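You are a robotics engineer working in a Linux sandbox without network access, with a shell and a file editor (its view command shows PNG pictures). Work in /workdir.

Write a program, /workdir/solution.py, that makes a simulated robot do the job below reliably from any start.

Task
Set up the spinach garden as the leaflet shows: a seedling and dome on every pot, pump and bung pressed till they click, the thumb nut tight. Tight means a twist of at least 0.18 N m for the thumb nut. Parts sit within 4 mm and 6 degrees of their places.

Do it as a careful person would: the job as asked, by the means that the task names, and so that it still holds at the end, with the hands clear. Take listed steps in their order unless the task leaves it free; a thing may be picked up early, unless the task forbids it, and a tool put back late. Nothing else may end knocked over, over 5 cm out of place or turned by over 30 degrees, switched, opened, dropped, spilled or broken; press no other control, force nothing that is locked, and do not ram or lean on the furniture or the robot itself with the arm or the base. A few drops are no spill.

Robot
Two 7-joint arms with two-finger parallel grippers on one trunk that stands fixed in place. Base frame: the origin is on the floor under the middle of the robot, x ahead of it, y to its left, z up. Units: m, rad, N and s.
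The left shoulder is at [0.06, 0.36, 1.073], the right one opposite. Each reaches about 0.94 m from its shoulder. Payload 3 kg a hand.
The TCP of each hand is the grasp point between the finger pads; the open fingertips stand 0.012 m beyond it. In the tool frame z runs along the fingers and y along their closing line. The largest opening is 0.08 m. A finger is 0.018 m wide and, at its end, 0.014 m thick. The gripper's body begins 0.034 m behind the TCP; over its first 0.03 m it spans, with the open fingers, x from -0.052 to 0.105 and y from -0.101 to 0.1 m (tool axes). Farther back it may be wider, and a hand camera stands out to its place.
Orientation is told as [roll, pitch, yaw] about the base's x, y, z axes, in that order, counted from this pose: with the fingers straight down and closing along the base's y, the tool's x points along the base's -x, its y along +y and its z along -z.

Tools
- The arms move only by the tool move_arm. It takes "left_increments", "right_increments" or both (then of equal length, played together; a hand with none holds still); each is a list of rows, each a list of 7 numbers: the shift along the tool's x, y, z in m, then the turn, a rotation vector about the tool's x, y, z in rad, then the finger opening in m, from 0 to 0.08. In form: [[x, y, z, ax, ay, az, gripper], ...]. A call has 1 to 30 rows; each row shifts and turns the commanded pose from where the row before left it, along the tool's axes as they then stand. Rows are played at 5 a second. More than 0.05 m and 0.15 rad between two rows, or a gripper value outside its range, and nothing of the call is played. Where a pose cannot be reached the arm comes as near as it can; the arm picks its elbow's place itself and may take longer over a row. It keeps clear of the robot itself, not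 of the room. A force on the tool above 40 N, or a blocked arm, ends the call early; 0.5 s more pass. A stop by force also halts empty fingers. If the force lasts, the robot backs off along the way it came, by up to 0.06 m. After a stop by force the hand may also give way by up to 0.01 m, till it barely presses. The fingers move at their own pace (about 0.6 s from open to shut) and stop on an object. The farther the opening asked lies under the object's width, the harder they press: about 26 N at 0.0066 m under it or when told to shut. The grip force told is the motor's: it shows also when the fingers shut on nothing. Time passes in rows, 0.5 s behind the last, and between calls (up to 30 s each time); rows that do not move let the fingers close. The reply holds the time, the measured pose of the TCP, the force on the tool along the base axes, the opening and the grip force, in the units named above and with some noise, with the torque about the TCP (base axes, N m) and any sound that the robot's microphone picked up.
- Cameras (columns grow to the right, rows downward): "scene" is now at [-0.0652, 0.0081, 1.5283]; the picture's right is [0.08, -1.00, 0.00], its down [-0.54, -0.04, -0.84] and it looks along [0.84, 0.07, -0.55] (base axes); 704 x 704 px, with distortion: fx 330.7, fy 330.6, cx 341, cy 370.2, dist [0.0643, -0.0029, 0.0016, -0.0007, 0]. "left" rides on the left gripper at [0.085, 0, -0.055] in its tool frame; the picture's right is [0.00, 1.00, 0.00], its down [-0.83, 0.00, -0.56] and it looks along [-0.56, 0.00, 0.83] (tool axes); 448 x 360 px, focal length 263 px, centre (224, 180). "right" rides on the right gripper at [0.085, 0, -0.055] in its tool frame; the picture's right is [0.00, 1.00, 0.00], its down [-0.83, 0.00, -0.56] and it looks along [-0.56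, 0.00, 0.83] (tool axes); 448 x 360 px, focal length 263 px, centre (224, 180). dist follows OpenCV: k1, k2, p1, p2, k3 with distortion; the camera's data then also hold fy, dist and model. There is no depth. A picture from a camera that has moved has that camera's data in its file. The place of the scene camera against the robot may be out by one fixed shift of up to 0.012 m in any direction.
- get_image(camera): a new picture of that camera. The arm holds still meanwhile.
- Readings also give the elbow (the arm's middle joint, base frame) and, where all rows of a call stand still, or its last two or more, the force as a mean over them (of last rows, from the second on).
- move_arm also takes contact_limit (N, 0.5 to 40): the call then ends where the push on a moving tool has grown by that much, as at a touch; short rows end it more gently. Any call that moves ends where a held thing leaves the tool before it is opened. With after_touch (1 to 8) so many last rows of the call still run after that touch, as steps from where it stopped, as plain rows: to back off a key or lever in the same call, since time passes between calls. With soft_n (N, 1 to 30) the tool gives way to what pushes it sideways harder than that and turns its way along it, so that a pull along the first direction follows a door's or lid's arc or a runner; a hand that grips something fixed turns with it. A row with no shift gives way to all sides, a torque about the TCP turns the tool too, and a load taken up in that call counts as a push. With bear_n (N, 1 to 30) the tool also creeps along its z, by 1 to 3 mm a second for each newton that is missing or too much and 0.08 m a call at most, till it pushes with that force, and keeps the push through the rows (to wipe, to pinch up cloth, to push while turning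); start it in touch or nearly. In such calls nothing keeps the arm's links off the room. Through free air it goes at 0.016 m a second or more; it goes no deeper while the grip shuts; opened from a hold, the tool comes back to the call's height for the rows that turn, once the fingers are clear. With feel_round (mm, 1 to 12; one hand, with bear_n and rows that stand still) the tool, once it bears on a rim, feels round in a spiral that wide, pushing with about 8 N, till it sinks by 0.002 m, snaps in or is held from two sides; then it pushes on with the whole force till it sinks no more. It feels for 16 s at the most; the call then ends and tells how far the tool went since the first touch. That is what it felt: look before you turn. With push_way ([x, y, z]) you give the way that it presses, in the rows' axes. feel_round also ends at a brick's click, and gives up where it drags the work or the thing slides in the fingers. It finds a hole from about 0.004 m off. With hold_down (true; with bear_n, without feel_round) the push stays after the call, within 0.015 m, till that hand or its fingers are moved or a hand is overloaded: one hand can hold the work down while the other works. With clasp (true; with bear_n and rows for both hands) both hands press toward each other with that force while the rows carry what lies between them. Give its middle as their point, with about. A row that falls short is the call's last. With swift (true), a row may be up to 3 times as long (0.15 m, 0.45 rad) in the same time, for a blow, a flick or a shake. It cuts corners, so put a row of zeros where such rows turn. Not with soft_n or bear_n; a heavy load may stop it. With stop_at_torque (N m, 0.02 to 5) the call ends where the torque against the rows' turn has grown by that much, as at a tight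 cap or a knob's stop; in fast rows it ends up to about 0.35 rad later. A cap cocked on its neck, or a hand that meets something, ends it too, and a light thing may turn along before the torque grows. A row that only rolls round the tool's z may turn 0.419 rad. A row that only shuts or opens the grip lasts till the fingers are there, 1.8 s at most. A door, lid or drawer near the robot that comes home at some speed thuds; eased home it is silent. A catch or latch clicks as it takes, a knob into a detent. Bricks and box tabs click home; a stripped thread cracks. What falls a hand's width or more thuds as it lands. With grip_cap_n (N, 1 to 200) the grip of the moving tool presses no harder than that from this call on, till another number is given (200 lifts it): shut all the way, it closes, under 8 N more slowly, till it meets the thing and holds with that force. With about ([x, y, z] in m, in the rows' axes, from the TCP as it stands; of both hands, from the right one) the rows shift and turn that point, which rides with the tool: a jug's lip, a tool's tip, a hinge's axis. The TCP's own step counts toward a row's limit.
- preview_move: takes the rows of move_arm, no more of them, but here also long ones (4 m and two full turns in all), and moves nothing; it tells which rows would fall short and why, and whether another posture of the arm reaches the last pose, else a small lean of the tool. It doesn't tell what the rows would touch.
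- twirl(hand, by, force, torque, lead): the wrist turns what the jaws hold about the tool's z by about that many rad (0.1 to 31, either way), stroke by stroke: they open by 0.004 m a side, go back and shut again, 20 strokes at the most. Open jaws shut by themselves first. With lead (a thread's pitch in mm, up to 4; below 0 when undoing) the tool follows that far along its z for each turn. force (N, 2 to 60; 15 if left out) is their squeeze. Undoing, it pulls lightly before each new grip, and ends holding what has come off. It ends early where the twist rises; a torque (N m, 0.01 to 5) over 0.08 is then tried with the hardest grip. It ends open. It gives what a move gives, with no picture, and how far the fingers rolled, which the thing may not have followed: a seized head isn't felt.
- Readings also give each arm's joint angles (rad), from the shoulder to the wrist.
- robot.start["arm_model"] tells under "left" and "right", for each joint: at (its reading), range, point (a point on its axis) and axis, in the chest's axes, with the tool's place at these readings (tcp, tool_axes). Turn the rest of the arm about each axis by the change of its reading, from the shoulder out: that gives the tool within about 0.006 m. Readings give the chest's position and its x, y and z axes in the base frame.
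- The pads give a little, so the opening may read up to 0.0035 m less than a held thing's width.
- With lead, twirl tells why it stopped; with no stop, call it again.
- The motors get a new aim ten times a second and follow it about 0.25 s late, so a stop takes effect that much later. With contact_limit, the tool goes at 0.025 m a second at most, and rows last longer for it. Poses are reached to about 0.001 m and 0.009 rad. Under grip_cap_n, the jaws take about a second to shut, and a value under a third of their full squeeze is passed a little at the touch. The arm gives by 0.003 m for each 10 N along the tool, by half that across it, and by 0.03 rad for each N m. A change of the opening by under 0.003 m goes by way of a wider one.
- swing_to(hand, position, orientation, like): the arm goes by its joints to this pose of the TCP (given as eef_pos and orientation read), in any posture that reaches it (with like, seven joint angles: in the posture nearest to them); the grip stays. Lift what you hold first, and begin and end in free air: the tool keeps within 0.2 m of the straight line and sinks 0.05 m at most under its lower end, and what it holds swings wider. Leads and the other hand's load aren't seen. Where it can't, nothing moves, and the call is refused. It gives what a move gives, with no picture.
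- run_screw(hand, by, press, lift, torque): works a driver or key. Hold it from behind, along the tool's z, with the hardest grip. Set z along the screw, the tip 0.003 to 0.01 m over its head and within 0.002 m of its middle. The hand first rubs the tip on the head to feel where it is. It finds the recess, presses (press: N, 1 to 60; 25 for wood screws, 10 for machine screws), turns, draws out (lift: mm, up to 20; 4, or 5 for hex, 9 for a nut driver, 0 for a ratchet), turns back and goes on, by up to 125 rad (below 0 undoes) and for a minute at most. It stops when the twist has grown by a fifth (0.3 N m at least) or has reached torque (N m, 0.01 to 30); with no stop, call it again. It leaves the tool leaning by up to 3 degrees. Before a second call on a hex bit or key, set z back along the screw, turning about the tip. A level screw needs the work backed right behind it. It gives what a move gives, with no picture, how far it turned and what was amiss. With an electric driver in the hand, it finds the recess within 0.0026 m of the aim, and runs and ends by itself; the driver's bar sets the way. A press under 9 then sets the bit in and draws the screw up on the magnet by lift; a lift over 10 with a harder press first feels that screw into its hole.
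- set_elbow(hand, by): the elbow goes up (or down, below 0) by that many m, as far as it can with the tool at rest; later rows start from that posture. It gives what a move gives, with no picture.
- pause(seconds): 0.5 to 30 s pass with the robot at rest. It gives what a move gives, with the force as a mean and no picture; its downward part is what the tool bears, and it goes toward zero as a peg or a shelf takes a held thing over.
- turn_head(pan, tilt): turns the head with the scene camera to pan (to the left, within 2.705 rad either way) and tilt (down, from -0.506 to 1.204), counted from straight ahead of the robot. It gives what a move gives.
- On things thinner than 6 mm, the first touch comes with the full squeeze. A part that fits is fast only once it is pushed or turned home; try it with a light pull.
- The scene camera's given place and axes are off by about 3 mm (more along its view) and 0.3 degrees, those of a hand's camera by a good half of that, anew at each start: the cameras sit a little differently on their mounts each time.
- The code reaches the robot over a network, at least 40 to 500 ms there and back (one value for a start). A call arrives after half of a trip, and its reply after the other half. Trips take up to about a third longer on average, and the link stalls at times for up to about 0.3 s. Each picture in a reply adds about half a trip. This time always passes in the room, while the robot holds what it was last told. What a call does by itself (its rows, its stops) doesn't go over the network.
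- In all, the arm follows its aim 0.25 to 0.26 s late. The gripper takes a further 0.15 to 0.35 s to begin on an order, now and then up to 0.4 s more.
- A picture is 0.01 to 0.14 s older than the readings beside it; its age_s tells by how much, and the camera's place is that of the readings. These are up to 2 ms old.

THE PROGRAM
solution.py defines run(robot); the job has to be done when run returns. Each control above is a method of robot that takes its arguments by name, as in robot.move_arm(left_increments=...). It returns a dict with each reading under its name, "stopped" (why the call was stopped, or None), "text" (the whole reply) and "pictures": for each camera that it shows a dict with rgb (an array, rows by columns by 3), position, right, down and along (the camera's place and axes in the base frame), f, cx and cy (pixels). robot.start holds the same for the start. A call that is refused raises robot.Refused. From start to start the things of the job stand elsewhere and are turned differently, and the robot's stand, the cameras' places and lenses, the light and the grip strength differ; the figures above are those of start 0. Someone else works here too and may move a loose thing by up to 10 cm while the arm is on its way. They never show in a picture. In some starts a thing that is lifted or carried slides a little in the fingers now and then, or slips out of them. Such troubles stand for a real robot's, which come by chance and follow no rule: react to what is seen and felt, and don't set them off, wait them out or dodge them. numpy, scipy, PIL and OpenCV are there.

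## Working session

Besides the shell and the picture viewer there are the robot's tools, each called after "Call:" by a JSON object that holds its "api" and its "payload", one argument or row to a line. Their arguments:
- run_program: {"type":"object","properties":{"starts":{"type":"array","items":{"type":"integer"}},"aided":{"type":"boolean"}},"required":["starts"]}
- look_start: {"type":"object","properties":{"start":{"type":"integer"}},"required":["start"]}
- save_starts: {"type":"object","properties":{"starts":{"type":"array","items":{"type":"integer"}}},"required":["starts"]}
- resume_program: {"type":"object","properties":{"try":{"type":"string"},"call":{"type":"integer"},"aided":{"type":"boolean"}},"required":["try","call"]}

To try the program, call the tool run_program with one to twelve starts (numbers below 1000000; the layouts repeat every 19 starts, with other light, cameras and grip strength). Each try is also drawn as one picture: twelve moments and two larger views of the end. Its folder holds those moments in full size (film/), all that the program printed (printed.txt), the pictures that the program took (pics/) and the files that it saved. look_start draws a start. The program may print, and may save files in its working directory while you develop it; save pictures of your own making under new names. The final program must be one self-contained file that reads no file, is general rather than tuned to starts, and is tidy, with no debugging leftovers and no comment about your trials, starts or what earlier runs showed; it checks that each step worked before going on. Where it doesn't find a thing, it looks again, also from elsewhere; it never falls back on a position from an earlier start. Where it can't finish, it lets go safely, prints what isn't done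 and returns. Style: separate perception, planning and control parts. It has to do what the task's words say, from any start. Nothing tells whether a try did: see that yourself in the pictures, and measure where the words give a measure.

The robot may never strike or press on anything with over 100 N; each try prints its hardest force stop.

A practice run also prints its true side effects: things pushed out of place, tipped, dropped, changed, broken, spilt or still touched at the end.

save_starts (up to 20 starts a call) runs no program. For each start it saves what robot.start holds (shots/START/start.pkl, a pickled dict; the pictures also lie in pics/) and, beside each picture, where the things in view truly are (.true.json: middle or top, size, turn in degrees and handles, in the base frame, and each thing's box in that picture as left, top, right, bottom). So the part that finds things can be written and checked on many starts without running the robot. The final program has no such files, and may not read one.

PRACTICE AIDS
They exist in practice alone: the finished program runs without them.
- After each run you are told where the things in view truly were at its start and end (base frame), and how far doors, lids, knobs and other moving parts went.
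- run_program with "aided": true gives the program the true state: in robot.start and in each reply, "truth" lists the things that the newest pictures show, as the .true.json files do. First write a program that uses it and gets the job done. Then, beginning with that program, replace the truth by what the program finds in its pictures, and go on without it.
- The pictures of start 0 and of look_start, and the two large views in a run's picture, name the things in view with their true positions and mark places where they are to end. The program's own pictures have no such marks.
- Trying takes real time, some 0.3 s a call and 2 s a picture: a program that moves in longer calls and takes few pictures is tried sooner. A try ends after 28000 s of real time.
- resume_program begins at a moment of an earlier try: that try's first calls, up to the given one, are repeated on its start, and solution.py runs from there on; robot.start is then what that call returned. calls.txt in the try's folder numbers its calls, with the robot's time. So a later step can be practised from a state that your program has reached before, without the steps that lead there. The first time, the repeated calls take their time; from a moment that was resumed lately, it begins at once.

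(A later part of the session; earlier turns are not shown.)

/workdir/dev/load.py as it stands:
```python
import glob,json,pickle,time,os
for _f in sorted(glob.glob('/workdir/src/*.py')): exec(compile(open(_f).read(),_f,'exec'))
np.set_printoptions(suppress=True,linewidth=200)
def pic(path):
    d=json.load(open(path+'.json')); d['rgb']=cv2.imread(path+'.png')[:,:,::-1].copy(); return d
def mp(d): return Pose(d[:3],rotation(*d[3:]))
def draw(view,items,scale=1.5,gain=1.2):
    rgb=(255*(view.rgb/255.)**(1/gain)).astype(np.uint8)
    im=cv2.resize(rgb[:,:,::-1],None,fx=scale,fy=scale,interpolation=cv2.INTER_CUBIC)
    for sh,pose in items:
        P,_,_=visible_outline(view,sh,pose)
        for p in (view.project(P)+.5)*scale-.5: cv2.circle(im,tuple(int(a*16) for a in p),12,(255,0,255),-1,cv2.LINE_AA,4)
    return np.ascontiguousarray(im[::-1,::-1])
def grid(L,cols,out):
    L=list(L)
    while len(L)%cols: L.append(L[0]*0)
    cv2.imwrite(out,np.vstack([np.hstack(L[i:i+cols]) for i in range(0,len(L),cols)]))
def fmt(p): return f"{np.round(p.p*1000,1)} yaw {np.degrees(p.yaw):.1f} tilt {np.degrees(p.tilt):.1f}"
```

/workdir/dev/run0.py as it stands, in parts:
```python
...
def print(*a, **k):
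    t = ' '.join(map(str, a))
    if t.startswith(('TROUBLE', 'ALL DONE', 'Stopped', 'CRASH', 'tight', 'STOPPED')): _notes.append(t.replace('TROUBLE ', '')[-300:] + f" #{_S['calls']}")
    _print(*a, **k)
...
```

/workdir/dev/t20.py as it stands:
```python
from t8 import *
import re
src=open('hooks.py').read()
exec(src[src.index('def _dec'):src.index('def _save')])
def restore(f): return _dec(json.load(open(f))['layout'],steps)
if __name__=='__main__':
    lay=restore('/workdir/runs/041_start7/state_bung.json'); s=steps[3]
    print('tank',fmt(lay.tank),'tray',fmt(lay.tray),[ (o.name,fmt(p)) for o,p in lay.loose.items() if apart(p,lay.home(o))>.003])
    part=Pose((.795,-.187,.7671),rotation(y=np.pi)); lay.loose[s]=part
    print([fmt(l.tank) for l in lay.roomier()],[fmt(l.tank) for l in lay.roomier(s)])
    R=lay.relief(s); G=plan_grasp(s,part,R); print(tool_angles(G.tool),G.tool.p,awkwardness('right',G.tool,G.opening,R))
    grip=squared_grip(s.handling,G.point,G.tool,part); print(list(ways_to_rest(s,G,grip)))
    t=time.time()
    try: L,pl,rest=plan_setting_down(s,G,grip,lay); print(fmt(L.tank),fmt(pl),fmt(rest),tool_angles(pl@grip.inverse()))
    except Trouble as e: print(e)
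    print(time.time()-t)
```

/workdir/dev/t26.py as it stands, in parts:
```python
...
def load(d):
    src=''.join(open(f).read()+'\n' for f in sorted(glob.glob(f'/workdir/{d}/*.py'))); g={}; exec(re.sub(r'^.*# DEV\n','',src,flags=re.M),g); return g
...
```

```bash
cd /workdir; cat src/f_job.py
```

```text
# =============================================================================
# Control: the job
# =============================================================================

ATTEMPTS = 10               # for each part
SPARE_STEPS = 6             # parts that may have to be fitted a second time
SWING = 0.15                # by which a part may swing in the fingers on its way
NUT_PITCH, NUT_TWIST = 1 * MM, 0.26
NUT_STROKE = (2.2, -1.3)    # headings between which the hand turns the nut
LAMP_SPRING = 0.02          # by which the lamp turns back when the nut is let go


class Job:
    """The steps of the work, each with its checks."""

    def __init__(self, robot):
        self.robot = robot
        self.arms = {side: Arm(robot, side) for side in SHOULDERS}
        self.steps = leaflet_steps()
        self.layout = None
        self.begin(None)

    def begin(self, step):
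        """Forgets all that belonged to the step before."""
        self.step = step            # the step in hand
        self.grasp = None           # how its part was taken
        self.grip = None            # pose of the held part in the tool frame
        self.imprint = None         # how it looked there
        self.failed = []            # grasps of it that did not work
        self.overviews = []         # views in which it was found after it had gone astray
        self.mistaken = []          # poses at which it turned out not to be
        self.lost = set()           # other loose parts that were not seen in their places then
        self.last_held = None       # where the hand was when something last went wrong

    # --- Moving about ---

    def surroundings(self, arm):
        """Relief of all that an arm has to keep clear of, the other hand included."""
        others = [(hand_shape(WIDE_OPEN), other.pose) for other in self.arms.values() if other is not arm]
        if arm.held_width and self.layout.has(POST):
            others.append((CANOPY, self.layout.tank))
        return self.layout.relief(self.step if arm.held_width else None, others=others)

    def travel(self, arm, goal, opening=None):
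        """Goes to a pose clear of all that is known; at the end by feel, if it is narrow there."""
        span = self.grasp.opening if arm.held_width else opening or arm.opening
        relief, load, floor = self.surroundings(arm), np.zeros((0, 3)), max(arm.aim.p[2], goal.p[2])
        if arm.held_width:
            load = self.grip @ self.step.shape.skin(4 * MM)
            load[:, 2] += SWING * np.abs(load[:, 0])
            floor = TABLE + TRAY_LEVEL + self.step.handling.top + TIP + 3 * MM
        way = plan_way(arm.side, arm.aim, goal, span, load, relief, floor)
        if way[-1].p[2] > goal.p[2] + 0.01 and relief.crowding(arm.side, goal, span)[0]:
            arm.follow(way, opening)
            if arm.descend((goal.p[2], 5 * MM)):
                raise Trouble("the hand met something")
            arm.play(arm.still(2))
        else:
            arm.follow([*way, goal], opening)

    def park(self, arm):
        """Takes a hand out of the other one's way; a part in it is kept low."""
        place, opening = self.layout.parking(arm.side), WIDE_OPEN
        if arm.held_width:
            body = np.vstack([arm_points(arm.side, place, self.grasp.opening, 8), self.grip @ self.step.shape.hull])
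            place, opening = place.at_height(self.surroundings(arm).clear_height(place, body) + WAY_MARGIN), None
        if np.linalg.norm(place.p - arm.pose.p) > 0.01:
            self.travel(arm, place, opening)

    # --- Finding things ---

    def find_base(self, arm, shape, guess, turn):
        """Pose of the tank, the tray or the deck at the start; if it is not plain, from other viewpoints too."""
        view = View(self.robot.start["pictures"][arm.side], arm.width, arm.mount)
        for offset, wider in ((None, 1), (0.0, 1), (0.1, 1.6), (-0.1, 1.6)):
            if offset is not None:
                arm.move(tool_pose((0.58, guess.p[1] + offset, TABLE + 0.33)), rest=2)
                view = arm.look()
            found = search(view, shape, guess, 0.18 * wider, turn * wider)
            if found and found[0].merit > SURE:
                return found[0].pose
        raise Trouble(f"the {shape.name} is not to be seen")

    def survey(self):
        """Finds the tank, the tray and the deck."""
        for side, arm in self.arms.items():
            arm.mount = mount_from_fingers(self.robot.start["pictures"][side], arm.width) or Pose()
        self.layout = Layout(self.steps,
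                             self.find_base(self.arms["left"], TANK, upright(0.8, 0, TABLE), 0.6),
                             self.find_base(self.arms["right"], TRAY, upright(0.66, -0.3, TABLE + TRAY_LEVEL), 0.3),
                             self.find_base(self.arms["left"], DECK, upright(0.72, 0.3, TABLE + DECK_LEVEL), 0.35))

    def overview(self, arm, middle, yaw):
        """A view from high up, or None if the arm cannot get there."""
        tool = viewpoint(arm.side, (*middle[:2], TABLE + 0.02 + 0.06 * self.layout.has(POST)), 0.36, yaw)
        if not can_reach(arm.side, tool) or any(self.surroundings(arm).crowding(arm.side, tool, WIDE_OPEN)):
            return None
        self.travel(arm, tool, WIDE_OPEN)
        return arm.look()

    def follow_neighbours(self, view, step):
        """Finds the loose parts anew that a falling one has pushed aside."""
        layout = self.layout
        for other, pose in layout.loose.items():
            covers = layout.things(step, other, *self.lost)
            seen = fit(view, other.shape, pose, covers=covers)
            if other is step or seen.in_view < 0.5 or seen.match > 0.45:
                continue
            found = search(view, other.shape, pose, 0.05, 0 if other.shape.is_round else 0.6, covers)
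            found = [one for one in found if one.merit > 0.65 and is_vacant(other.shape, one.pose, covers)]
            if found:
                layout.loose[other] = found[0].pose
            else:
                self.lost.add(other)

    def hunt(self, step):
        """Looks from several sides for a part that is not where it was thought to be, standing or fallen."""
        arm, layout, shape = self.arms[step.handling.side], self.layout, step.shape
        last = layout.loose[step]
        self.mistaken += [last] * bool(self.overviews)

        def credible(pose):
            x, y, _ = middle = pose @ shape.middle
            return (x > TABLE_FRONT and y > WALL and is_vacant(shape, pose, covers)
                    and 2 * sum(view.has_colour(shape, pose, covers, hidden=True) for view in views) > len(views)
                    and all(np.linalg.norm(middle - other @ shape.middle) > 5 * MM for other in self.mistaken))

        views, poses = [], []
        for spot, yaw in itertools.product(layout.spots_to_search(step, self.last_held), (0.0, QUARTER, -1.2)):
            view = self.overview(arm, spot, yaw)
            if view is None:
                continue
            views.insert(0, view)
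            self.follow_neighbours(view, step)
            ground, covers = layout.relief(step, *self.lost), layout.things(step, *self.lost)
            for attitude, turn in attitudes(shape, False) + attitudes(shape, True) * (len(views) > 1):
                guess = Pose(spot, rotation(z=layout.home(step).yaw) @ attitude).at_height(TABLE + 0.02)
                found = search(view, shape, guess, 0.18, turn, covers, ground)
                found = [sighting for sighting in found if sighting.match > 0.3 and credible(sighting.pose)]
                poses += [sighting.pose for sighting in found]
                if found and found[0].merit > 0.8:
                    break
            found = sorted((fit_fallen(views, shape, pose, covers) for pose in poses), key=merit, reverse=True)
            found = [sighting for sighting in found[:10] if credible(sighting.pose)]
            poses = [sighting.pose for sighting in found]
            if found and found[0].merit > (0.85, 0.7, SURE)[min(len(views), 3) - 1]:
                layout.loose[step], self.overviews = poses[0], views
                return
        raise Trouble("it is nowhere to be seen")

    def update_tank(self, view, covers=(), doubt=0.0):
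        """Finds the tank anew; returns how far it was off. A change within the view's doubt is not believed."""
        layout = self.layout
        before, shape, covers = layout.tank, layout.tank_shape(), layout.parts(self.step) + list(covers)
        seen = locate(view, shape, before, covers, plain=1.0)
        if seen.match < 0.7:
            seen = max([seen] + search(view, shape, before, 0.12, 0.6), key=merit)
        if seen.match < SURE:
            raise Trouble("the tank is not to be seen")
        change = apart(before, seen.pose) + 0.1 * abs(seen.pose.yaw - before.yaw)
        if change > doubt:
            layout.tank = seen.pose
        return change

    # --- The tank ---

    def move_tank(self, goal):
        """Slides the tank to a place: by the deck's handle, or else with the open fingers against its front wall."""
        arm, layout = self.arms["left"], self.layout

        def tool(tank, point, lift=0.0):
            return tool_pose(tank @ point, tank.yaw, lean_to_reach("left", tank @ entry, tank.yaw, lean)).moved(z=lift)

        self.park(self.arms["right"])
        for _ in range(4):
            entry, bearing, lean = layout.tank_hold(goal)
            self.travel(arm, tool(layout.tank, entry, 0.057), WIDE_OPEN)
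            if self.update_tank(arm.look()) < 0.005:
                break
        start = layout.tank
        way = [upright(*(start.p + share * (goal.p - start.p)), start.yaw + turn * wrap(goal.yaw - start.yaw))
               for share, turn in ((0, 0), (0.5, 0.8), (1, 1))]
        arm.move(tool(start, entry, 0.027))
        try:
            if arm.descend((tool(start, entry).p[2], 0.004)):
                raise Trouble("the fingers met something over the tank")
            if layout.has(DECK):
                arm.set_fingers(0.0)
            arm.move(*[tool(tank, bearing) for tank in way], tool(goal, entry), step=0.012)
            layout.tank = goal
        finally:
            arm.set_fingers(WIDE_OPEN)
            arm.rise(arm.aim.p[2] + 0.057, step=0.03)
        self.travel(arm, viewpoint("left", goal @ (0, 0, RIM_HEIGHT * MM), 0.24))
        self.update_tank(arm.look())
        self.park(arm)

    def fetch_tank(self):
        if self.layout.tank_is_astray():
            self.move_tank(self.layout.work_place())

    # --- Picking up and setting down ---

    def hover(self, step, grasp, relief):
        """Brings the open fingers over a grasp."""
        how = step.handling
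        opening = WIDE_OPEN if step.shape in (DECK, LAMP) else grasp.opening
        tool = grasp.tool.moved(z=max(headroom(step, self.layout.loose[step]), 0.045 + TIP - how.point[2]) + 0.02)
        clear = relief.clear_height(tool, arm_points(how.side, tool, opening))
        tool = tool.at_height(max(tool.p[2], clear + WAY_MARGIN))
        try:
            self.travel(self.arms[how.side], tool, opening)
        except Trouble:
            self.failed.append(grasp)
            raise

    def approach(self, step):
        """Brings the open fingers over a loose part; returns the grasp, planned on a picture from there."""
        layout, arm = self.layout, self.arms[step.handling.side]
        planned = None
        for _ in range(7):
            if place := plan_clearing(step, layout, self.failed):
                self.move_tank(place)
            part, relief = layout.loose[step], layout.relief(step)
            planned = plan_grasp(step, part, relief, self.failed, planned)
            if planned is None:
                raise Trouble("it is out of reach")
            self.hover(step, planned, relief)
            view, covers = arm.look(), layout.things(step, *self.lost)
            if self.overviews or self.last_held:
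                seen = locate_astray(view, self.overviews, step.shape, part, covers)
            else:
                seen = locate(view, step.shape, part, covers)
            if seen.match < SURE:
                self.hunt(step)
                continue
            layout.loose[step] = seen.pose
            grasp = plan_grasp(step, seen.pose, relief, self.failed, planned)
            if grasp and grasp.is_like(planned, 0.15):
                return grasp
        raise Trouble("it could not be found for sure")

    def take_hold(self, step):
        """Grasps a loose part, and notes how it sits in the fingers."""
        how, layout = step.handling, self.layout
        arm, grasp = self.arms[how.side], self.approach(step)
        part, tool = layout.loose[step], grasp.tool
        self.grasp, self.overviews = grasp, []
        clear = layout.relief(step).clear_height(tool, arm_points(how.side, tool, grasp.opening))
        arm.move(tool.at_height(max(clear, tool.p[2] + headroom(step, part)) + 0.008), opening=grasp.opening, step=0.02)
        if arm.descend((tool.p[2], 0.004)) and arm.pose.p[2] > tool.p[2] + 0.002:
            self.failed.append(grasp)
            raise Trouble("the fingers met something beside it")
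        for _ in range(3):
            if arm.pose.p[2] < tool.p[2] - 0.9 * MM:
                arm.rise(arm.aim.p[2] + MM)
        self.failed += [grasp] * grasp.askew
        arm.grasp(grasp.width, how.squeeze)
        self.grip = squared_grip(how, grasp.point, arm.pose, part)
        self.imprint = Imprint(arm.look(), step.shape, self.grip, layout.things(step))

    def check_grip(self, arm, view):
        """Follows a part that has slid in the fingers; True if it has."""
        narrower = arm.width < arm.held_width - 2.5 * MM
        if self.imprint.holds(view) and not narrower:
            return False
        grip = slid_grip(view, self.step.shape, self.grip, 0.3 if narrower else SURE)
        if grip is None and narrower:
            raise Trouble("it has slid in the fingers")
        if grip is not None:
            self.grip, self.imprint, arm.held_width = grip, Imprint(view, self.step.shape, grip), arm.width
        return grip is not None

    def holding(self, place, height):
        """Tool pose that holds the part a height over a place."""
        return place.moved(z=height) @ self.grip.inverse()

    def release(self, step, place, opening):
        """Opens the fingers and draws back."""
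        arm = self.arms[step.handling.side]
        arm.set_fingers(opening)
        self.layout.loose[step], self.last_held = place, None
        arm.rise(arm.aim.p[2] + headroom(step, place) + 0.03)

    def set_down(self, step):
        """Puts the held part on a free place, from where it can be taken with a better grip."""
        arm = self.arms[step.handling.side]
        layout, place, rest = plan_setting_down(step, self.grasp, self.grip, self.layout, self.failed)
        if layout is not self.layout:
            self.move_tank(layout.tank)
        tool = self.holding(place, 0)
        self.failed.append(Grasp(tool, None, 0))
        self.travel(arm, tool.moved(z=0.045 if step.shape in (POST, DECK, LAMP) else 0.025))
        touched = arm.descend((tool.p[2] + 0.012, 3 * MM), (tool.p[2] - 0.025, MM), limit=2)
        if not touched or arm.pose.p[2] > tool.p[2] + (0.03 if step.shape in (DECK, LAMP) else 0.012):
            raise Trouble("it did not touch down")
        self.failed = []
        self.release(step, rest, max(step.girth, self.grasp.width) + FINGER_ROOM)

    # --- Setting in ---

    def find_lamp(self, view, covers=()):
        """Sighting of the lamp on the post, where it has some play."""
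        tank = self.layout.tank
        pivot = tank @ self.steps[-1].seat
        guess = (tank @ self.steps[-2].seat).nudged(np.array([-0.002, 0, 0, 0, -0.025, 0]), pivot)
        return fit(view, LAMP, guess, ON_TENON, pivot, covers, reaches=(8, 5, 3, 2, 1.5))

    def pot_offset(self, view, step, held):
        """How far the pot under a seedling or dome stands off the middle of its hole."""
        pot = next(other for other in self.steps if other.shape is POT and other.number == step.number)
        seat = self.layout.tank @ pot.seat
        seen = fit(view, POT, seat, covers=self.layout.things(pot) + held)
        return seen.pose.p - seat.p if seen.match > SURE and apart(seen.pose, seat) < 3 * MM else np.zeros(3)

    def seating(self, step):
        """The seat, turned to suit the grip, and whether the hand has room and reach there once the tank is at hand."""
        layout = self.layout
        if step.handling.side == "right" and layout.tank_is_astray():
            layout = layout.with_tank(layout.work_place())
        return plan_seating(step.handling, layout.tank @ step.seat, self.grip, self.grasp.opening, layout.relief(step))

    def carry(self, step):
        """Brings the held part over its seat, and returns the seat as seen from there."""
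        how = step.handling
        arm = self.arms[how.side]
        for _ in range(5):
            if how.side == "right":
                self.fetch_tank()
            seat = self.seating(step)[0]
            self.travel(arm, self.holding(seat, how.hover))
            view = arm.look()
            if self.check_grip(arm, view):
                continue
            held = [(step.shape, view.tool @ self.grip)]
            if step.shape is NUT:
                lamp = self.find_lamp(view, held)
                if lamp.match > 0.4:
                    return Pose(lamp.pose @ (*np.array(LAMP_HOLE) * MM, 0), seat.R).at_height(seat.p[2])
            tank_view, doubt = (self.arms["right"].look(), 0.004) if how.side == "left" else (view, 0.0)
            if self.update_tank(tank_view, held, doubt) < 0.005:
                seat = self.seating(step)[0]
                return seat.moved(*self.pot_offset(view, step, held)) if step.shape in (SEEDLING, DOME) else seat
        raise Trouble("it does not come to rest over its place")

    def press_home(self, step, floor):
        """Lowers the held part till it touches, and presses on where that is due; True if it is home."""
        how = step.handling
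        arm, clicks = self.arms[how.side], step.shape in (PUMP, BUNG)
        touched = arm.descend((floor + how.entry + 0.003, 3 * MM), (floor + how.entry - 0.003, MM),
                              (floor + 0.003, 3 * MM), (floor - 0.005, MM))
        print("gap", step.name, round((arm.pose.p[2] - floor) * 1000, 1))  # DEV
        entered = 2 * MM < arm.pose.p[2] - floor < how.entry - 2.5 * MM and step.shape is not NUT
        if not arm.clicked if clicks else entered:
            touched = arm.descend((floor - 0.010, MM), limit=15 if clicks else 5)
            print("pressed", step.name, round((arm.pose.p[2] - floor) * 1000, 1))  # DEV
        if clicks:
            return arm.clicked
        if not touched and not arm.descend((floor - 0.012, MM)):
            raise Trouble("nothing bears it in its place")
        return arm.pose.p[2] - floor < (8 * MM if step.shape is NUT else max(2.5 * MM, how.entry / 4))

    def insert(self, step, seat):
        """Lowers the held part into its place, trying round about if it lands on the rim."""
        how = step.handling
        arm, misses, bias = self.arms[how.side], [], np.zeros(2)
        for _ in range(14):
            wanted = next_offset(misses, how.play)
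            seated = self.holding(seat.moved(*(wanted - bias)), 0)
            arm.move(seated.moved(z=how.entry + 0.012), step=0.02)
            if self.press_home(step, seated.p[2]):
                return
            missed = (arm.pose @ self.grip.p - seat.p)[:2]
            print("missed", np.round(missed * 1000, 1), np.round(wanted * 1000, 1))  # DEV
            bias += 0.6 * (missed - wanted)
            arm.rise(seated.p[2] + (how.hover if step.shape is PUMP else how.entry + 0.012))
            misses = [] if self.check_grip(arm, arm.look()) else misses + [missed]
        raise Trouble("it does not go in")

    def turn_stroke(self, arm):
        """Turns the held nut as far as the wrist goes, slowly once the twist rises; True if it gets tight."""
        free = True
        while (left := heading(arm.pose) - NUT_STROKE[1]) > 0.1:
            if free:
                arm.roll(left, 0.15, NUT_PITCH, stop_at_torque=0.1)
                free = not arm.stopped
            else:
                arm.roll(0.08, 0.04, NUT_PITCH)
            if (twist := arm.twist) > NUT_TWIST:
                arm.play(arm.still(2))
                if twist + arm.twist > 2 * NUT_TWIST:
                    return True
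        return False

    def tighten(self, step, seat):
        """Screws the nut down stroke by stroke till it is tight; if it binds on the way, it is turned back a little."""
        arm, first = self.arms["right"], NUT_STROKE[0]
        axis = (seat.p + (self.layout.tank @ step.seat).p) / 2 + (0, 0, step.handling.point[2])
        gap, binds = (arm.pose @ self.grip.p)[2] - seat.p[2], 0
        for _ in range(24):
            start = heading(arm.pose)
            tight = self.turn_stroke(arm)
            gap = max(0.0, gap - NUT_PITCH * (start - heading(arm.pose)) / (2 * np.pi))
            if tight:
                print("tight", round(gap * 1000, 1), round(arm.twist, 2))  # DEV
                if gap < 3 * MM or binds == 2:
                    self.square_lamp(arm)
                    return
                binds += 1
                arm.roll(heading(arm.pose) - first, 0.15, NUT_PITCH)
                continue
            arm.set_fingers(step.handling.opening)
            arm.roll(heading(arm.pose) - first, 0.4)
            arm.move(tool_pose(axis + (0, 0, gap), first), rest=2)
            arm.grasp(step.handling.width)
        raise Trouble("it does not get tight")

    def square_lamp(self, arm):
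        """Turns post and lamp back within their play, too lightly to undo the nut with which they have turned along."""
        angle = 0.05
        for _ in range(6):
            arm.roll(-angle, 0.02)
            view = arm.look()
            lamp = self.find_lamp(view, [(NUT, upright(*(view.tool.p - (0, 0, 0.017))))])
            angle = min(self.layout.tank.yaw + LAMP_SPRING - lamp.pose.yaw, 0.03)
            if lamp.match < SURE or angle < 0.008 or arm.twist < -0.07:
                return

    def sits(self, view, step, seat):
        """Whether a view shows a part on its seat."""
        covers = self.layout.things(step)
        seen = self.find_lamp(view, covers) if step.shape is LAMP else fit(view, step.shape, seat, covers=covers)
        print("seen", step.name, np.round((seen.pose.p - seat.p) * 1000, 1), round(np.degrees(seen.pose.tilt), 1), round(seen.match, 2), round(seen.in_view, 2))  # DEV
        least, farthest = {NUT: (0.35, 8 * MM), PUMP: (0.5, 8 * MM)}.get(step.shape, (0.5, 5 * MM))
        return seen.match > least and apart(seen.pose, seat) < farthest

    def let_go(self, step, seat):
        """Lets go of a part in its seat, and looks whether it sits."""
        how, layout = step.handling, self.layout
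        arm = self.arms[how.side]
        self.release(step, seat, max(how.opening, self.grasp.opening))
        if step.shape is PUMP:
            self.park(arm)
        if not self.sits(arm.look(), step, seat):
            raise Trouble("it does not sit in its place")
        if step.shape in (PUMP, BUNG) and not arm.clicked:
            raise Trouble("it came loose again")
        if how.side == "left" or step.shape in (POST, NUT):
            self.park(arm)
        del layout.loose[step]
        layout.fitted.append(step)

    def fit_part(self, step):
        """Takes a part from wherever it is to its seat; False if it first had to be set down for a better grip."""
        how, layout = step.handling, self.layout
        arm = self.arms[how.side]
        if how.side == "left":
            self.fetch_tank()
        self.take_hold(step)
        part, seat = layout.loose[step], layout.tank @ step.seat
        if apart(part, seat) < 4 * MM and part.tilt < 0.06 and part.p[2] < seat.p[2] + how.entry:
            seat = part.at_height(seat.p[2])
            home = step.shape is NUT or self.press_home(step, self.holding(seat, 0).p[2])
        else:
            home = False
        if not home:
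            floor = arm.aim.p[2]
            arm.rise(floor + (0.04 if step.shape is POST else 0.015), step=0.008)
            if arm.width < arm.held_width - 2.5 * MM:
                arm.descend((floor - 2 * MM, 2 * MM), limit=2)
                self.release(step, part, self.grasp.opening)
                raise Trouble("it slid in the fingers as it was lifted")
            self.check_grip(arm, arm.look())
            if not self.seating(step)[1] or (0.03 < part.tilt < TOPPLED and how.wobble > 0.2):
                self.set_down(step)
                return False
            seat = self.carry(step)
            self.insert(step, seat)
        if step.shape is NUT:
            self.tighten(step, seat)
        self.let_go(step, seat)
        return True

    # --- The whole job ---

    def free_hand(self, step):
        """Sets down what the hand holds, or else opens it and draws it back."""
        arm = self.arms[step.handling.side]
        self.last_held = arm.pose
        if arm.held_width:
            arm.rise(arm.aim.p[2] + 0.02)
            self.set_down(step)
            return
        try:
            arm.move(arm.aim.at_height(max(arm.aim.p[2] + 0.03, TABLE + 0.16)),
                     opening=max(arm.opening, step.handling.opening))
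        except Trouble:
            self.park(arm)

    def complete(self, step):
        """Fits a part, starting anew when something goes wrong; returns whether all went smoothly."""
        self.begin(step)
        arm = self.arms[step.handling.side]
        arm.clicked, last = False, None
        for attempt in range(ATTEMPTS):
            try:
                if last:
                    would_not_go_in = arm.held_width
                    self.free_hand(step)
                    if would_not_go_in and not self.review():
                        return True
                last = None
                if self.fit_part(step):
                    return attempt == 0
            except (Trouble, self.robot.Refused) as trouble:
                print("TROUBLE", step.name, trouble)  # DEV
                last = trouble
        raise last or Trouble("no grip of it suits its place")

    def review(self):
        """Looks over the uppermost fitted parts; True if all sit. The others are to be fitted anew."""
        def unseen(view, steps):
            return [step for step in steps if not self.sits(view, step, layout.tank @ step.seat)]

        arm, layout = self.arms["right"], self.layout
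        doubtful = layout.uppermost()
        if not doubtful:
            return True
        self.park(self.arms["left"])
        for tool in layout.review_poses():
            if not doubtful:
                break
            with contextlib.suppress(Trouble):
                self.travel(arm, tool, WIDE_OPEN)
                view = arm.look()
                doubtful = unseen(view, doubtful)
                if doubtful and self.update_tank(view, doubt=2 * MM) > 2 * MM:
                    doubtful = unseen(view, doubtful)
        for step in doubtful:
            print("TROUBLE review", step.name)  # DEV
            layout.fitted.remove(step)
            layout.loose[step] = layout.tank @ step.seat
        self.park(arm)
        return not doubtful

    def undone(self):
        return [step for step in self.steps if not self.layout or step not in self.layout.fitted]

    def work(self):
        """Takes the steps in their order; after a mishap, before the post and at the end it reviews the garden."""
        self.survey()
        for _ in range(3):
            with contextlib.suppress(Trouble):
                self.fetch_tank()
        for _ in range(len(self.steps) + SPARE_STEPS):
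            if not self.undone():
                return
            smooth = self.complete(self.undone()[0])
            if not smooth or not self.undone() or self.undone()[0].shape is POST:
                self.review()
        raise Trouble("parts do not stay in their places")

    def give_up(self):
        """Leaves no part in the air and no hand on the work."""
        for arm in self.arms.values():
            with contextlib.suppress(Trouble, self.robot.Refused):
                if arm.held_width:
                    self.set_down(self.step)
            with contextlib.suppress(Trouble, self.robot.Refused):
                if arm.held_width:
                    arm.descend((TABLE + TIP, 4 * MM), limit=2)
                arm.set_fingers(arm.width + FINGER_ROOM)
                arm.rise(max(arm.aim.p[2], TABLE + 0.2) + 0.04)


def run(robot):
    """Does the job; where it cannot finish, it lets go and prints what is not done."""
    job = Job(robot)
    try:
        job.work()
    except Exception as trouble:
        job.give_up()
        print(f"Stopped{' at the ' + job.step.name if job.step else ''}: {trouble}.")
        print("Not done:", ", ".join(step.name for step in job.undone()) or "the last check")
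    else:
        print("The garden is set up.")
```

```bash
cd /workdir; cat src/b_shapes.py
```

```text
# =============================================================================
# Shapes of the kit
# Each has its origin in the middle of its underside, x to its back, z up.
# =============================================================================

def line_samples(a, b, spacing=2 * MM, most=30):
    """Points along a straight edge, and its direction at each."""
    a, b = np.asarray(a, float), np.asarray(b, float)
    length = np.linalg.norm(b - a)
    count = int(np.clip(length / spacing, 3, most))
    share = (np.arange(count) + 0.8) / (count + 0.6)
    return a + share[:, None] * (b - a), np.tile((b - a) / length, (count, 1))


class Block:
    """A box, or a box-shaped hole. `edges` names the crisp ones: top, bottom, sides."""

    def __init__(self, x, y, depth, width, low, high, edges="", hole=False):
        self.middle = np.array([x, y, (low + high) / 2]) * MM
        self.half = np.array([depth, width, high - low]) * MM / 2
        self.heights = np.array([low, high]) * MM
        self.edges, self.hole = edges, hole

    def contains(self, points, margin):
        return (np.abs(points - self.middle) < self.half - margin).all(-1)

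    def samples(self, edges, eye):
        corners = [(1, 1), (1, -1), (-1, -1), (-1, 1), (1, 1)]
        ends = []
        for a, b in zip(corners, corners[1:]):
            ends += [((*a, 1), (*b, 1))] * ("t" in edges)
            ends += [((*a, -1), (*b, -1))] * ("b" in edges)
            ends += [((*a, -1), (*a, 1))] * ("s" in edges)
        return [line_samples(self.middle + self.half * a, self.middle + self.half * b) for a, b in ends]


class Round:
    """An upright cylinder or cone, or such a hole."""

    def __init__(self, x, y, r_low, r_high, low, high, edges="", hole=False):
        self.axis = np.array([x, y]) * MM
        self.radii = np.array([r_low, r_high]) * MM
        self.heights = np.array([low, high]) * MM
        self.edges, self.hole = edges, hole

    def radius(self, z):
        (r0, r1), (z0, z1) = self.radii, self.heights
        return r0 + (z - z0) * (r1 - r0) / (z1 - z0)

    def contains(self, points, margin):
        z = points[..., 2]
        off = np.hypot(points[..., 0] - self.axis[0], points[..., 1] - self.axis[1])
        return (z > self.heights[0] + margin) & (z < self.heights[1] - margin) & (off < self.radius(z) - margin)

    def samples(self, edges, eye):
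        found = []
        for name, r, z in zip("bt", self.radii, self.heights):
            if name in edges:
                a = np.linspace(0, 2 * np.pi, int(np.clip(np.pi * r / MM, 16, 48)), endpoint=False)
                points = np.c_[self.axis + r * np.c_[np.cos(a), np.sin(a)], np.full(len(a), z)]
                found.append((points, np.c_[-np.sin(a), np.cos(a), 0 * a]))
        if "s" in edges:
            dx, dy = eye[:2] - self.axis
            spread = np.arccos(np.clip(self.radius(eye[2]) / max(np.hypot(dx, dy), MM), -1, 1))
            for a in np.arctan2(dy, dx) + np.array([spread, -spread]):
                out = np.array([np.cos(a), np.sin(a)])
                found.append(line_samples(*[(*(self.axis + r * out), z) for r, z in zip(self.radii, self.heights)]))
        return found


class Shape:
    """Solids and holes, laid on each other in order; the edges of `inner` pieces show through its walls."""

    SIGHT_STEPS = np.r_[np.arange(0.8, 12, 0.8), np.arange(12, 130, 2.5)] * MM

    def __init__(self, name, pieces, colour=None, spots=(), is_round=False, inner=()):
        self.name, self.pieces, self.is_round, self.inner = name, pieces, is_round, inner
        self.colour, self.spots = colour, np.array(spots, float).reshape(-1, 3) * MM
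        self.hull = np.vstack([points for piece in pieces if not piece.hole
                               for points, _ in piece.samples("tbs", np.array([1.0, 0, 0]))])
        self.middle = (self.hull.min(0) + self.hull.max(0)) / 2
        self.radius = float(np.linalg.norm(self.hull - self.middle, axis=1).max())

    def fills(self, points, margin):
        solid = np.zeros(points.shape[:-1], bool)
        for piece in self.pieces:
            if piece.hole:
                solid &= ~piece.contains(points, -abs(margin))
            else:
                solid |= piece.contains(points, margin)
        return solid

    @functools.cache
    def skin(self, spacing):
        """Points all over the surface."""
        bounds = zip(self.hull.min(0), self.hull.max(0))
        axes = [np.linspace(low, high, int((high - low) / spacing) + 2) for low, high in bounds]
        axes[2] = np.union1d(axes[2], [piece.heights for piece in self.pieces])
        grid = np.stack(np.meshgrid(*axes, indexing="ij"), -1)
        solid = self.fills(grid, -1e-6)
        return grid[solid & ~ndimage.binary_erosion(solid)]

    def hides(self, points, eye):
        """Which points this shape covers from the eye (all in the shape's frame)."""
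        sight = unit(eye - points)
        return self.fills(points[:, None] + sight[:, None] * self.SIGHT_STEPS[:, None], 0.2 * MM).any(1)

    def outline(self, eye):
        """Edge points seen from the eye, and the edges' directions there."""
        found = [edge for piece in self.pieces for edge in piece.samples(piece.edges, eye)]
        points, directions = (np.vstack(column) for column in zip(*found))
        seen = ~self.hides(points, eye)
        inner = [edge for piece in self.inner for edge in piece.samples(piece.edges, eye)]
        return [np.vstack(column) for column in zip((points[seen], directions[seen]), *inner)]


def ring(radius, z, count=8):
    return [(radius * np.cos(a), radius * np.sin(a), z) for a in np.linspace(0, 2 * np.pi, count, endpoint=False)]


POT_HOLES = [(20, y) for y in (84, 28, -28, -84)]
STICK_HOLE, BUNG_HOLE, DECK_HANDLE = (-38, 75), (-38, -75), (-38, 0)
CRADLE, SOCKET, LAMP_HOLE = (-36, 0), (87, 0), (68, 0)
RIM_HEIGHT, LEDGE_HEIGHT, DECK_TOP = 76, 66, 74

TANK_PIECES = [
    Block(0, 0, 144, 242, 0, RIM_HEIGHT, "ts"), Block(0, 0, 136.2, 234.2, LEDGE_HEIGHT, RIM_HEIGHT, "t", hole=True),
    Block(0, 0, 127, 225, 8, LEDGE_HEIGHT, hole=True),
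    Block(*SOCKET, 30.2, 30.2, 0, RIM_HEIGHT, "t"), Block(*SOCKET, 18.7, 18.7, 20, RIM_HEIGHT, "t", hole=True)]
TANK = Shape("tank", TANK_PIECES + [
    Block(*CRADLE, 37.4, 47.3, 8, 16, "t"), Block(*CRADLE, 31.7, 41.7, 8, 16, hole=True)],
    "pale", [(x, y, RIM_HEIGHT) for x in (-70, 70) for y in (-90, -30, 30, 90)])


def deck_pieces(z, edges):
    holes = [(*hole, 17) for hole in POT_HOLES] + [(*STICK_HOLE, 5.5), (*BUNG_HOLE, 12.6)]
    return ([Block(0, 0, 134, 232.2, z, z + 8, edges)]
            + [Round(x, y, r, r, z, z + 8, "t", hole=True) for x, y, r in holes]
            + [Block(*DECK_HANDLE, 11.4, 43, z + 8, z + 27.7)])


DECK_SPOTS = [(x, y) for x in (-58, -12, 55) for y in (-104, -52, 0, 52, 104)]
DECK = Shape("deck", deck_pieces(0, "t"), "green", [(*spot, 8) for spot in DECK_SPOTS])
GARDEN = Shape("tank with its deck", TANK_PIECES + deck_pieces(LEDGE_HEIGHT, ""), "green",
               [(*spot, DECK_TOP) for spot in DECK_SPOTS])
LAMP = Shape("lamp", [
    Block(0, 0, 65.2, 200.3, 2, 16, "t"), Block(58.2, 0, 51.2, 32.1, 0, 18, "ts"),
    Block(*LAMP_HOLE, 12.6, 12.6, 0, 18, "t", hole=True)],
    "pale", [(x, y, 16) for x in (-15, 15) for y in (-70, -25, 25, 70)])
NOZZLE = Shape("nozzle", [Round(0, 0, 4.9, 4.9, 29.8, 43.5, "ts")], "blue", ring(3, 37, 4) + ring(3, 41, 4))
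PUMP = Shape("pump", [Block(0, 0, 29.2, 39.2, 0, 29.8, "tbs"), *NOZZLE.pieces],
             "black", [(x, y, 29.6) for x in (-10, 10) for y in (-14, 14)])
PUMP_BULK = Shape("pump's body with a margin", [Block(0, 0, 33, 43, -2, 31.8)])
BUNG = Shape("bung", [Round(0, 0, 10.3, 12, 0, 1.5, "b"), Round(0, 0, 12, 12, 1.5, 7.8, "tbs"),
                      Round(0, 0, 16.7, 16.7, 7.8, 19.1, "tbs")],
             "blue", ring(9, 19), is_round=True)
STICK = Shape("level stick", [Round(0, 0, 4.7, 4.7, 0, 50.5, "bs"), Round(0, 0, 9.2, 9.2, 50.5, 63, "tbs")],
              "red", ring(4, 60), is_round=True)
POT = Shape("pot", [Round(0, 0, 14.4, 15.9, 0, 32.2, "bs"), Round(0, 0, 23.4, 23.4, 32.2, 35.1, "tb"),
                    Round(0, 0, 17.2, 17.2, 35.1, 45, "ts"), Round(0, 0, 13.3, 13.3, 3, 45, "t", hole=True)],
            "black", ring(15, 45), is_round=True)
SEEDLING = Shape("seedling", [Round(0, 0, 8.7, 10.9, 0.7, 5, "b"), Round(0, 0, 10.9, 12, 5, 51, "ts")],
                 "brown", ring(0, 42, 1) + ring(5, 40, 4), is_round=True)
LEAVES = Shape("leaves", [Round(0, 0, 15, 15, 56, 66)])
DOME = Shape("dome", [Round(0, 0, 22.2, 21.8, 0, 44, "bs"), Round(0, 0, 21.8, 16.1, 44, 50, "ts")],
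             "pale", ring(9, 50), is_round=True, inner=[Round(0, 0, 19.1, 19.1, 0, 44, "b")])
POST = Shape("post", [Block(0, 0, 17.5, 17.5, 0, 175.4, "tbs"), Block(0, 0, 11.7, 11.7, 175.4, 191.7, "ts"),
                      Round(0, 0, 3, 3, 191.7, 204.5, "s")])
NUT = Shape("thumb nut", [Round(0, 0, 7, 7, 0, 3.5), Round(0, 0, 14.4, 14.4, 3.5, 16, "tbs"),
                          Round(0, 0, 2.8, 2.8, 0, 16, "t", hole=True)], "black", ring(8, 16), is_round=True)
STANDS_ON_ITS_HEAD = (POT, DOME, BUNG, NUT)

# The kit's tray: where it holds its parts, from the middle of the row of pots.
TRAY_COLUMNS = (102, 34, -34, -102)
TRAY_PLACES = {
    POT: [(0, y) for y in TRAY_COLUMNS], SEEDLING: [(67, y) for y in TRAY_COLUMNS],
    DOME: [(135.2, y) for y in TRAY_COLUMNS], PUMP: [(203.2, -102)], NUT: [(203.2, -34)],
    BUNG: [(203.2, 34)], STICK: [(203.2, 102)], POST: [(270.4, 0)]}
TRAY = Shape("tray", [piece for y in TRAY_COLUMNS for piece in (
    Round(0, y, 23.4, 23.4, 32.2, 35.1, "t"), Round(0, y, 17.2, 17.2, 35.1, 45),
    Round(67, y, 15.4, 15.4, 0, 16, "ts"), Round(67, y, 11.2, 12, 16, 51, "s"),
    Round(135.2, y, 22.1, 22.1, 0, 44, "bs"))] + [
    Block(203.2, -102, 29.2, 39.2, 0, 29.6, "t"), Round(203.2, -34, 14.4, 14.4, 3.5, 16, "t"),
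    Round(203.2, 34, 16.7, 16.7, 7.8, 19.1, "t"), Round(203.2, 102, 9.2, 9.2, 50.5, 63, "tbs"),
    Block(270.4, 0, 26.7, 26.7, 0, 34.3, "ts")], "black", [(0, y, 40) for y in TRAY_COLUMNS])

BARE_TRAY = Shape("bare tray", [
    Block(135.5, 0, 339, 274, -8, 0), *[Round(67, y, 15.4, 15.4, 0, 16) for y in TRAY_COLUMNS],
    Round(203.2, 102, 10, 10, 0, 25), Block(270.4, 0, 26.7, 26.7, 0, 34.3)])
TANK_BULK = Shape("room that the tank takes", [Block(0, 0, 144, 242, -10, 250), Block(*SOCKET, 30.2, 30.2, -10, 250)])
CANOPY = Shape("room round the standing post, which loads are lifted over", [Block(110, 0, 360, 260, 220, 230)])
MAT = Shape("mat", [Block(84, 0, 339, 280, -16, -8), *[Block(0, y, 110, 8, -8, 0) for y in (-42, 42)]])

# The room: the height of the table, the x of its front edge, and the y that the hand must keep to the wall.
TABLE, TABLE_FRONT, WALL = 0.74, 0.535, -0.565
# Heights over the table at which the kit is laid out.
TRAY_LEVEL, DECK_LEVEL, LAMP_LEVEL = 8 * MM, 16 * MM, 8 * MM


@functools.cache
def hand_shape(opening, spare=0):
    """The gripper with its camera in the tool frame; all but the fingers wider by `spare` mm each side."""
    half = opening / MM / 2
    fingers = [Block(0, side * (half + out), depth, width, low, high) for side in (-1, 1)
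               for out, depth, width, low, high in ((7, 18, 14, -7, 12), (14, 20, 20, -20, -7), (22, 20, 22, -34, -20))]
    body = [Block(x, 0, depth + 2 * spare, width + 2 * spare, low, high) for x, depth, width, low, high in (
        (0, 44, 204, -150, -34), (-41, 24, 38, -84, -44), (88, 36, 32, -82, -44), (50, 60, 16, -95, -62))]
    return Shape("hand", fingers + body + [Round(0, 0, 46, 46, -150, -100), Round(0, 0, 55, 55, -250, -150)])


def hand_points(opening, spare=0):
    return hand_shape(round(opening, 3), spare).skin(4 * MM)


# A joint of the wrist about its middle, with room for the play of the elbow.
KNUCKLE = 0.08 * np.vstack([ring(np.sin(a), -np.cos(a), 24) for a in np.linspace(0.15, 2.4, 10)])
```

```bash
cd /workdir/dev; cat show.py; RAW=1 python3 show.py 051_start209 3 1.3 266 270 279 305 308 326
```

```text
# show.py rundir cols scale tags...  -> tmp/a.png with the logged fits drawn
from load import *
import sys

SH={v.name:v for v in list(globals().values()) if isinstance(v,Shape)}
def loadv(f):
    d=pic(f); return d,View(d,d['opening'],Pose(d['mount'][0],np.array(d['mount'][1])))
if __name__=='__main__':
  run=sys.argv[1]; cols=int(sys.argv[2]); sc=float(sys.argv[3]); L=[]
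  fs=sorted(glob.glob(f'/workdir/runs/{run}*/v*.json'))
  for f in fs:
    n=int(os.path.basename(f)[1:-6]); ok=not sys.argv[4:]
    for a in sys.argv[4:]:
        lo,_,hi=a.partition('-'); ok|=int(lo)<=n<=int(hi or lo)
    if not ok: continue
    d,v=loadv(f[:-5]); last={}
    for x in d['fits']: last[x[0]]=x
    im=draw(v,[(SH[x[0]],Pose(x[1],np.array(x[2]))) for x in last.values() if x[0] in SH and not os.environ.get('RAW')],sc)
    cv2.putText(im,os.path.basename(f)[:-5],(3,12),0,.45,(0,255,255),1); L.append(im)
  grid(L,cols,'/workdir/tmp/a.png')
```

View /workdir/tmp/a.png

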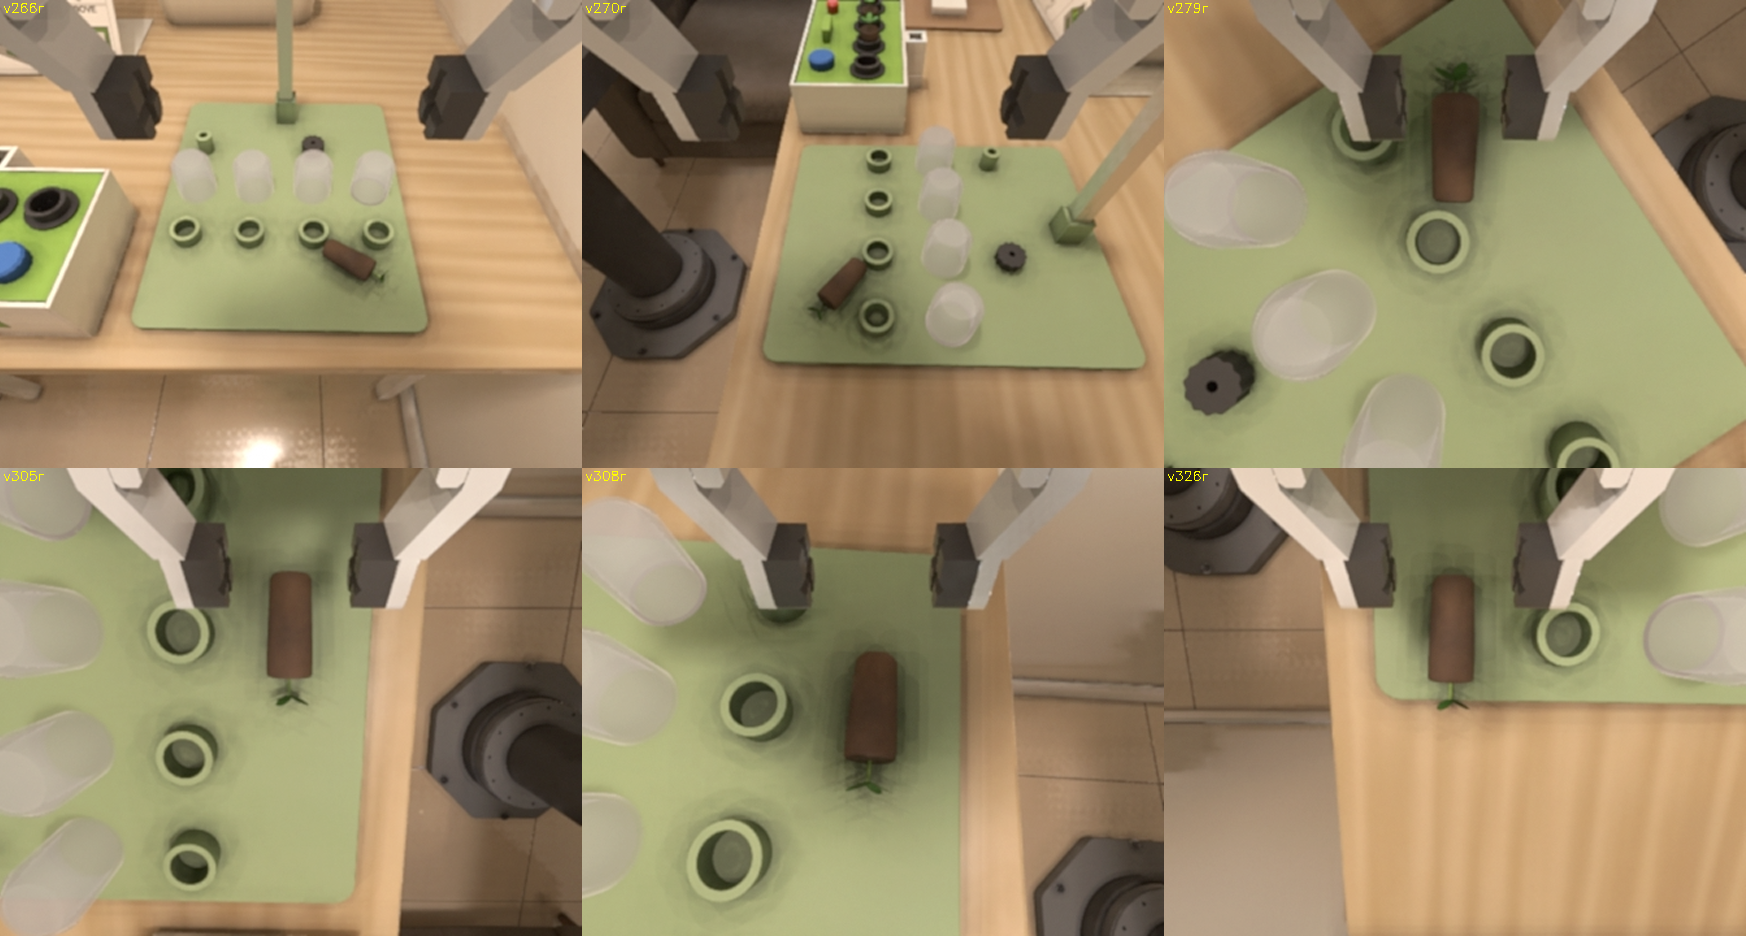

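```bash
cd /workdir/dev; cat t25.py; cat load.py; python3 - <<'E'
import pickle
from load import *
h=pickle.load(open('hunts.pkl','rb'))
print(type(h),len(h)); print(h[0] if isinstance(h,list) else list(h)[:5])
E
```

```text
# benchmark of hunts: per view, rank of the truth
from t20 import *
from show import loadv
cases=pickle.load(open('hunts.pkl','rb')); only=sys.argv[1].split(','); part=int(sys.argv[2]) if sys.argv[2:] else None
tot=0; good=0; first=0; T=0
for i,(d,st,views,p,R,m) in enumerate(cases):
    s=next(s for s in steps if s.name==st); shape=s.shape
    if only!=['all'] and shape.name not in only or (part is not None and i%2!=part): continue
    try: lay=restore(f"{d}/state_{st.replace(' ','')}.json")
    except Exception as e: continue
    true=Pose(p,np.array(R)); out=[]
    atts=attitudes(shape,False)+attitudes(shape,True)
    att,turn=min(atts,key=lambda a:abs(Pose(R=a[0]).tilt-true.tilt))
    if abs(Pose(R=att).tilt-true.tilt)>.25 or shape in (DECK,LAMP) or (shape is PUMP and true.tilt>.3): continue
    ground,covers=lay.relief(s),lay.things(s)
    for tag in views[:6]:
        meta,v=loadv(f'{d}/{tag}'); g=[f for f in meta['fits'] if f[4].startswith('search r180')]
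        if not g: continue
        spot=np.array(g[0][5]); mid=true@shape.middle
        if np.abs(mid-spot)[:2].max()>.175 or visible_outline(v,shape,true,covers)[2]<.6: continue
        t=time.process_time()
        if hasattr(v,'explain'): v.explain(covers)
        found=search(v,shape,Pose(spot,rotation(z=lay.home(s).yaw)@att).at_height(TABLE+.02),.18,turn,covers,ground); T+=time.process_time()-t
        found=[f for f in found if f.match>.3 and is_vacant(shape,f.pose,covers)]
        r=[k for k,f in enumerate(found) if np.linalg.norm(f.pose@shape.middle-mid)<.012]
        tot+=1; good+=bool(r); first+=r[:1]==[0]
        out.append(f"{tag}:{r[0] if r else '-'}/{fit(v,shape,true,covers=covers).match:.2f}")
    if any(':0/' not in o for o in out): print(os.path.basename(d),st,f"t{np.degrees(true.tilt):.0f}",*out,flush=True)
print('views',tot,'found',good,'first',first,f'{T:.0f}s')
import glob,json,pickle,time,os
for _f in sorted(glob.glob('/workdir/src/*.py')): exec(compile(open(_f).read(),_f,'exec'))
np.set_printoptions(suppress=True,linewidth=200)
def pic(path):
    d=json.load(open(path+'.json')); d['rgb']=cv2.imread(path+'.png')[:,:,::-1].copy(); return d
def mp(d): return Pose(d[:3],rotation(*d[3:]))
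def draw(view,items,scale=1.5,gain=1.2):
    rgb=(255*(view.rgb/255.)**(1/gain)).astype(np.uint8)
    im=cv2.resize(rgb[:,:,::-1],None,fx=scale,fy=scale,interpolation=cv2.INTER_CUBIC)
    for sh,pose in items:
        P,_,_=visible_outline(view,sh,pose)
        for p in (view.project(P)+.5)*scale-.5: cv2.circle(im,tuple(int(a*16) for a in p),12,(255,0,255),-1,cv2.LINE_AA,4)
    return np.ascontiguousarray(im[::-1,::-1])
def grid(L,cols,out):
    L=list(L)
    while len(L)%cols: L.append(L[0]*0)
    cv2.imwrite(out,np.vstack([np.hstack(L[i:i+cols]) for i in range(0,len(L),cols)]))
def fmt(p): return f"{np.round(p.p*1000,1)} yaw {np.degrees(p.yaw):.1f} tilt {np.degrees(p.tilt):.1f}"
<class 'list'> 110
('/workdir/runs/038_start1', 'pump', ['v029r'], [0.7625523063522546, -0.046091301252631466, 0.7545999994115026], [[5.041671184248139e-11, 0.9726287420313128, 0.23236464914996355], [-2.292783555981824e-10, 0.23236464914996358, -0.9726287420313128], [-0.9999999999999998, -4.239441639544369e-12, 2.3471778013904113e-10]], 0.9242424368858337)
```

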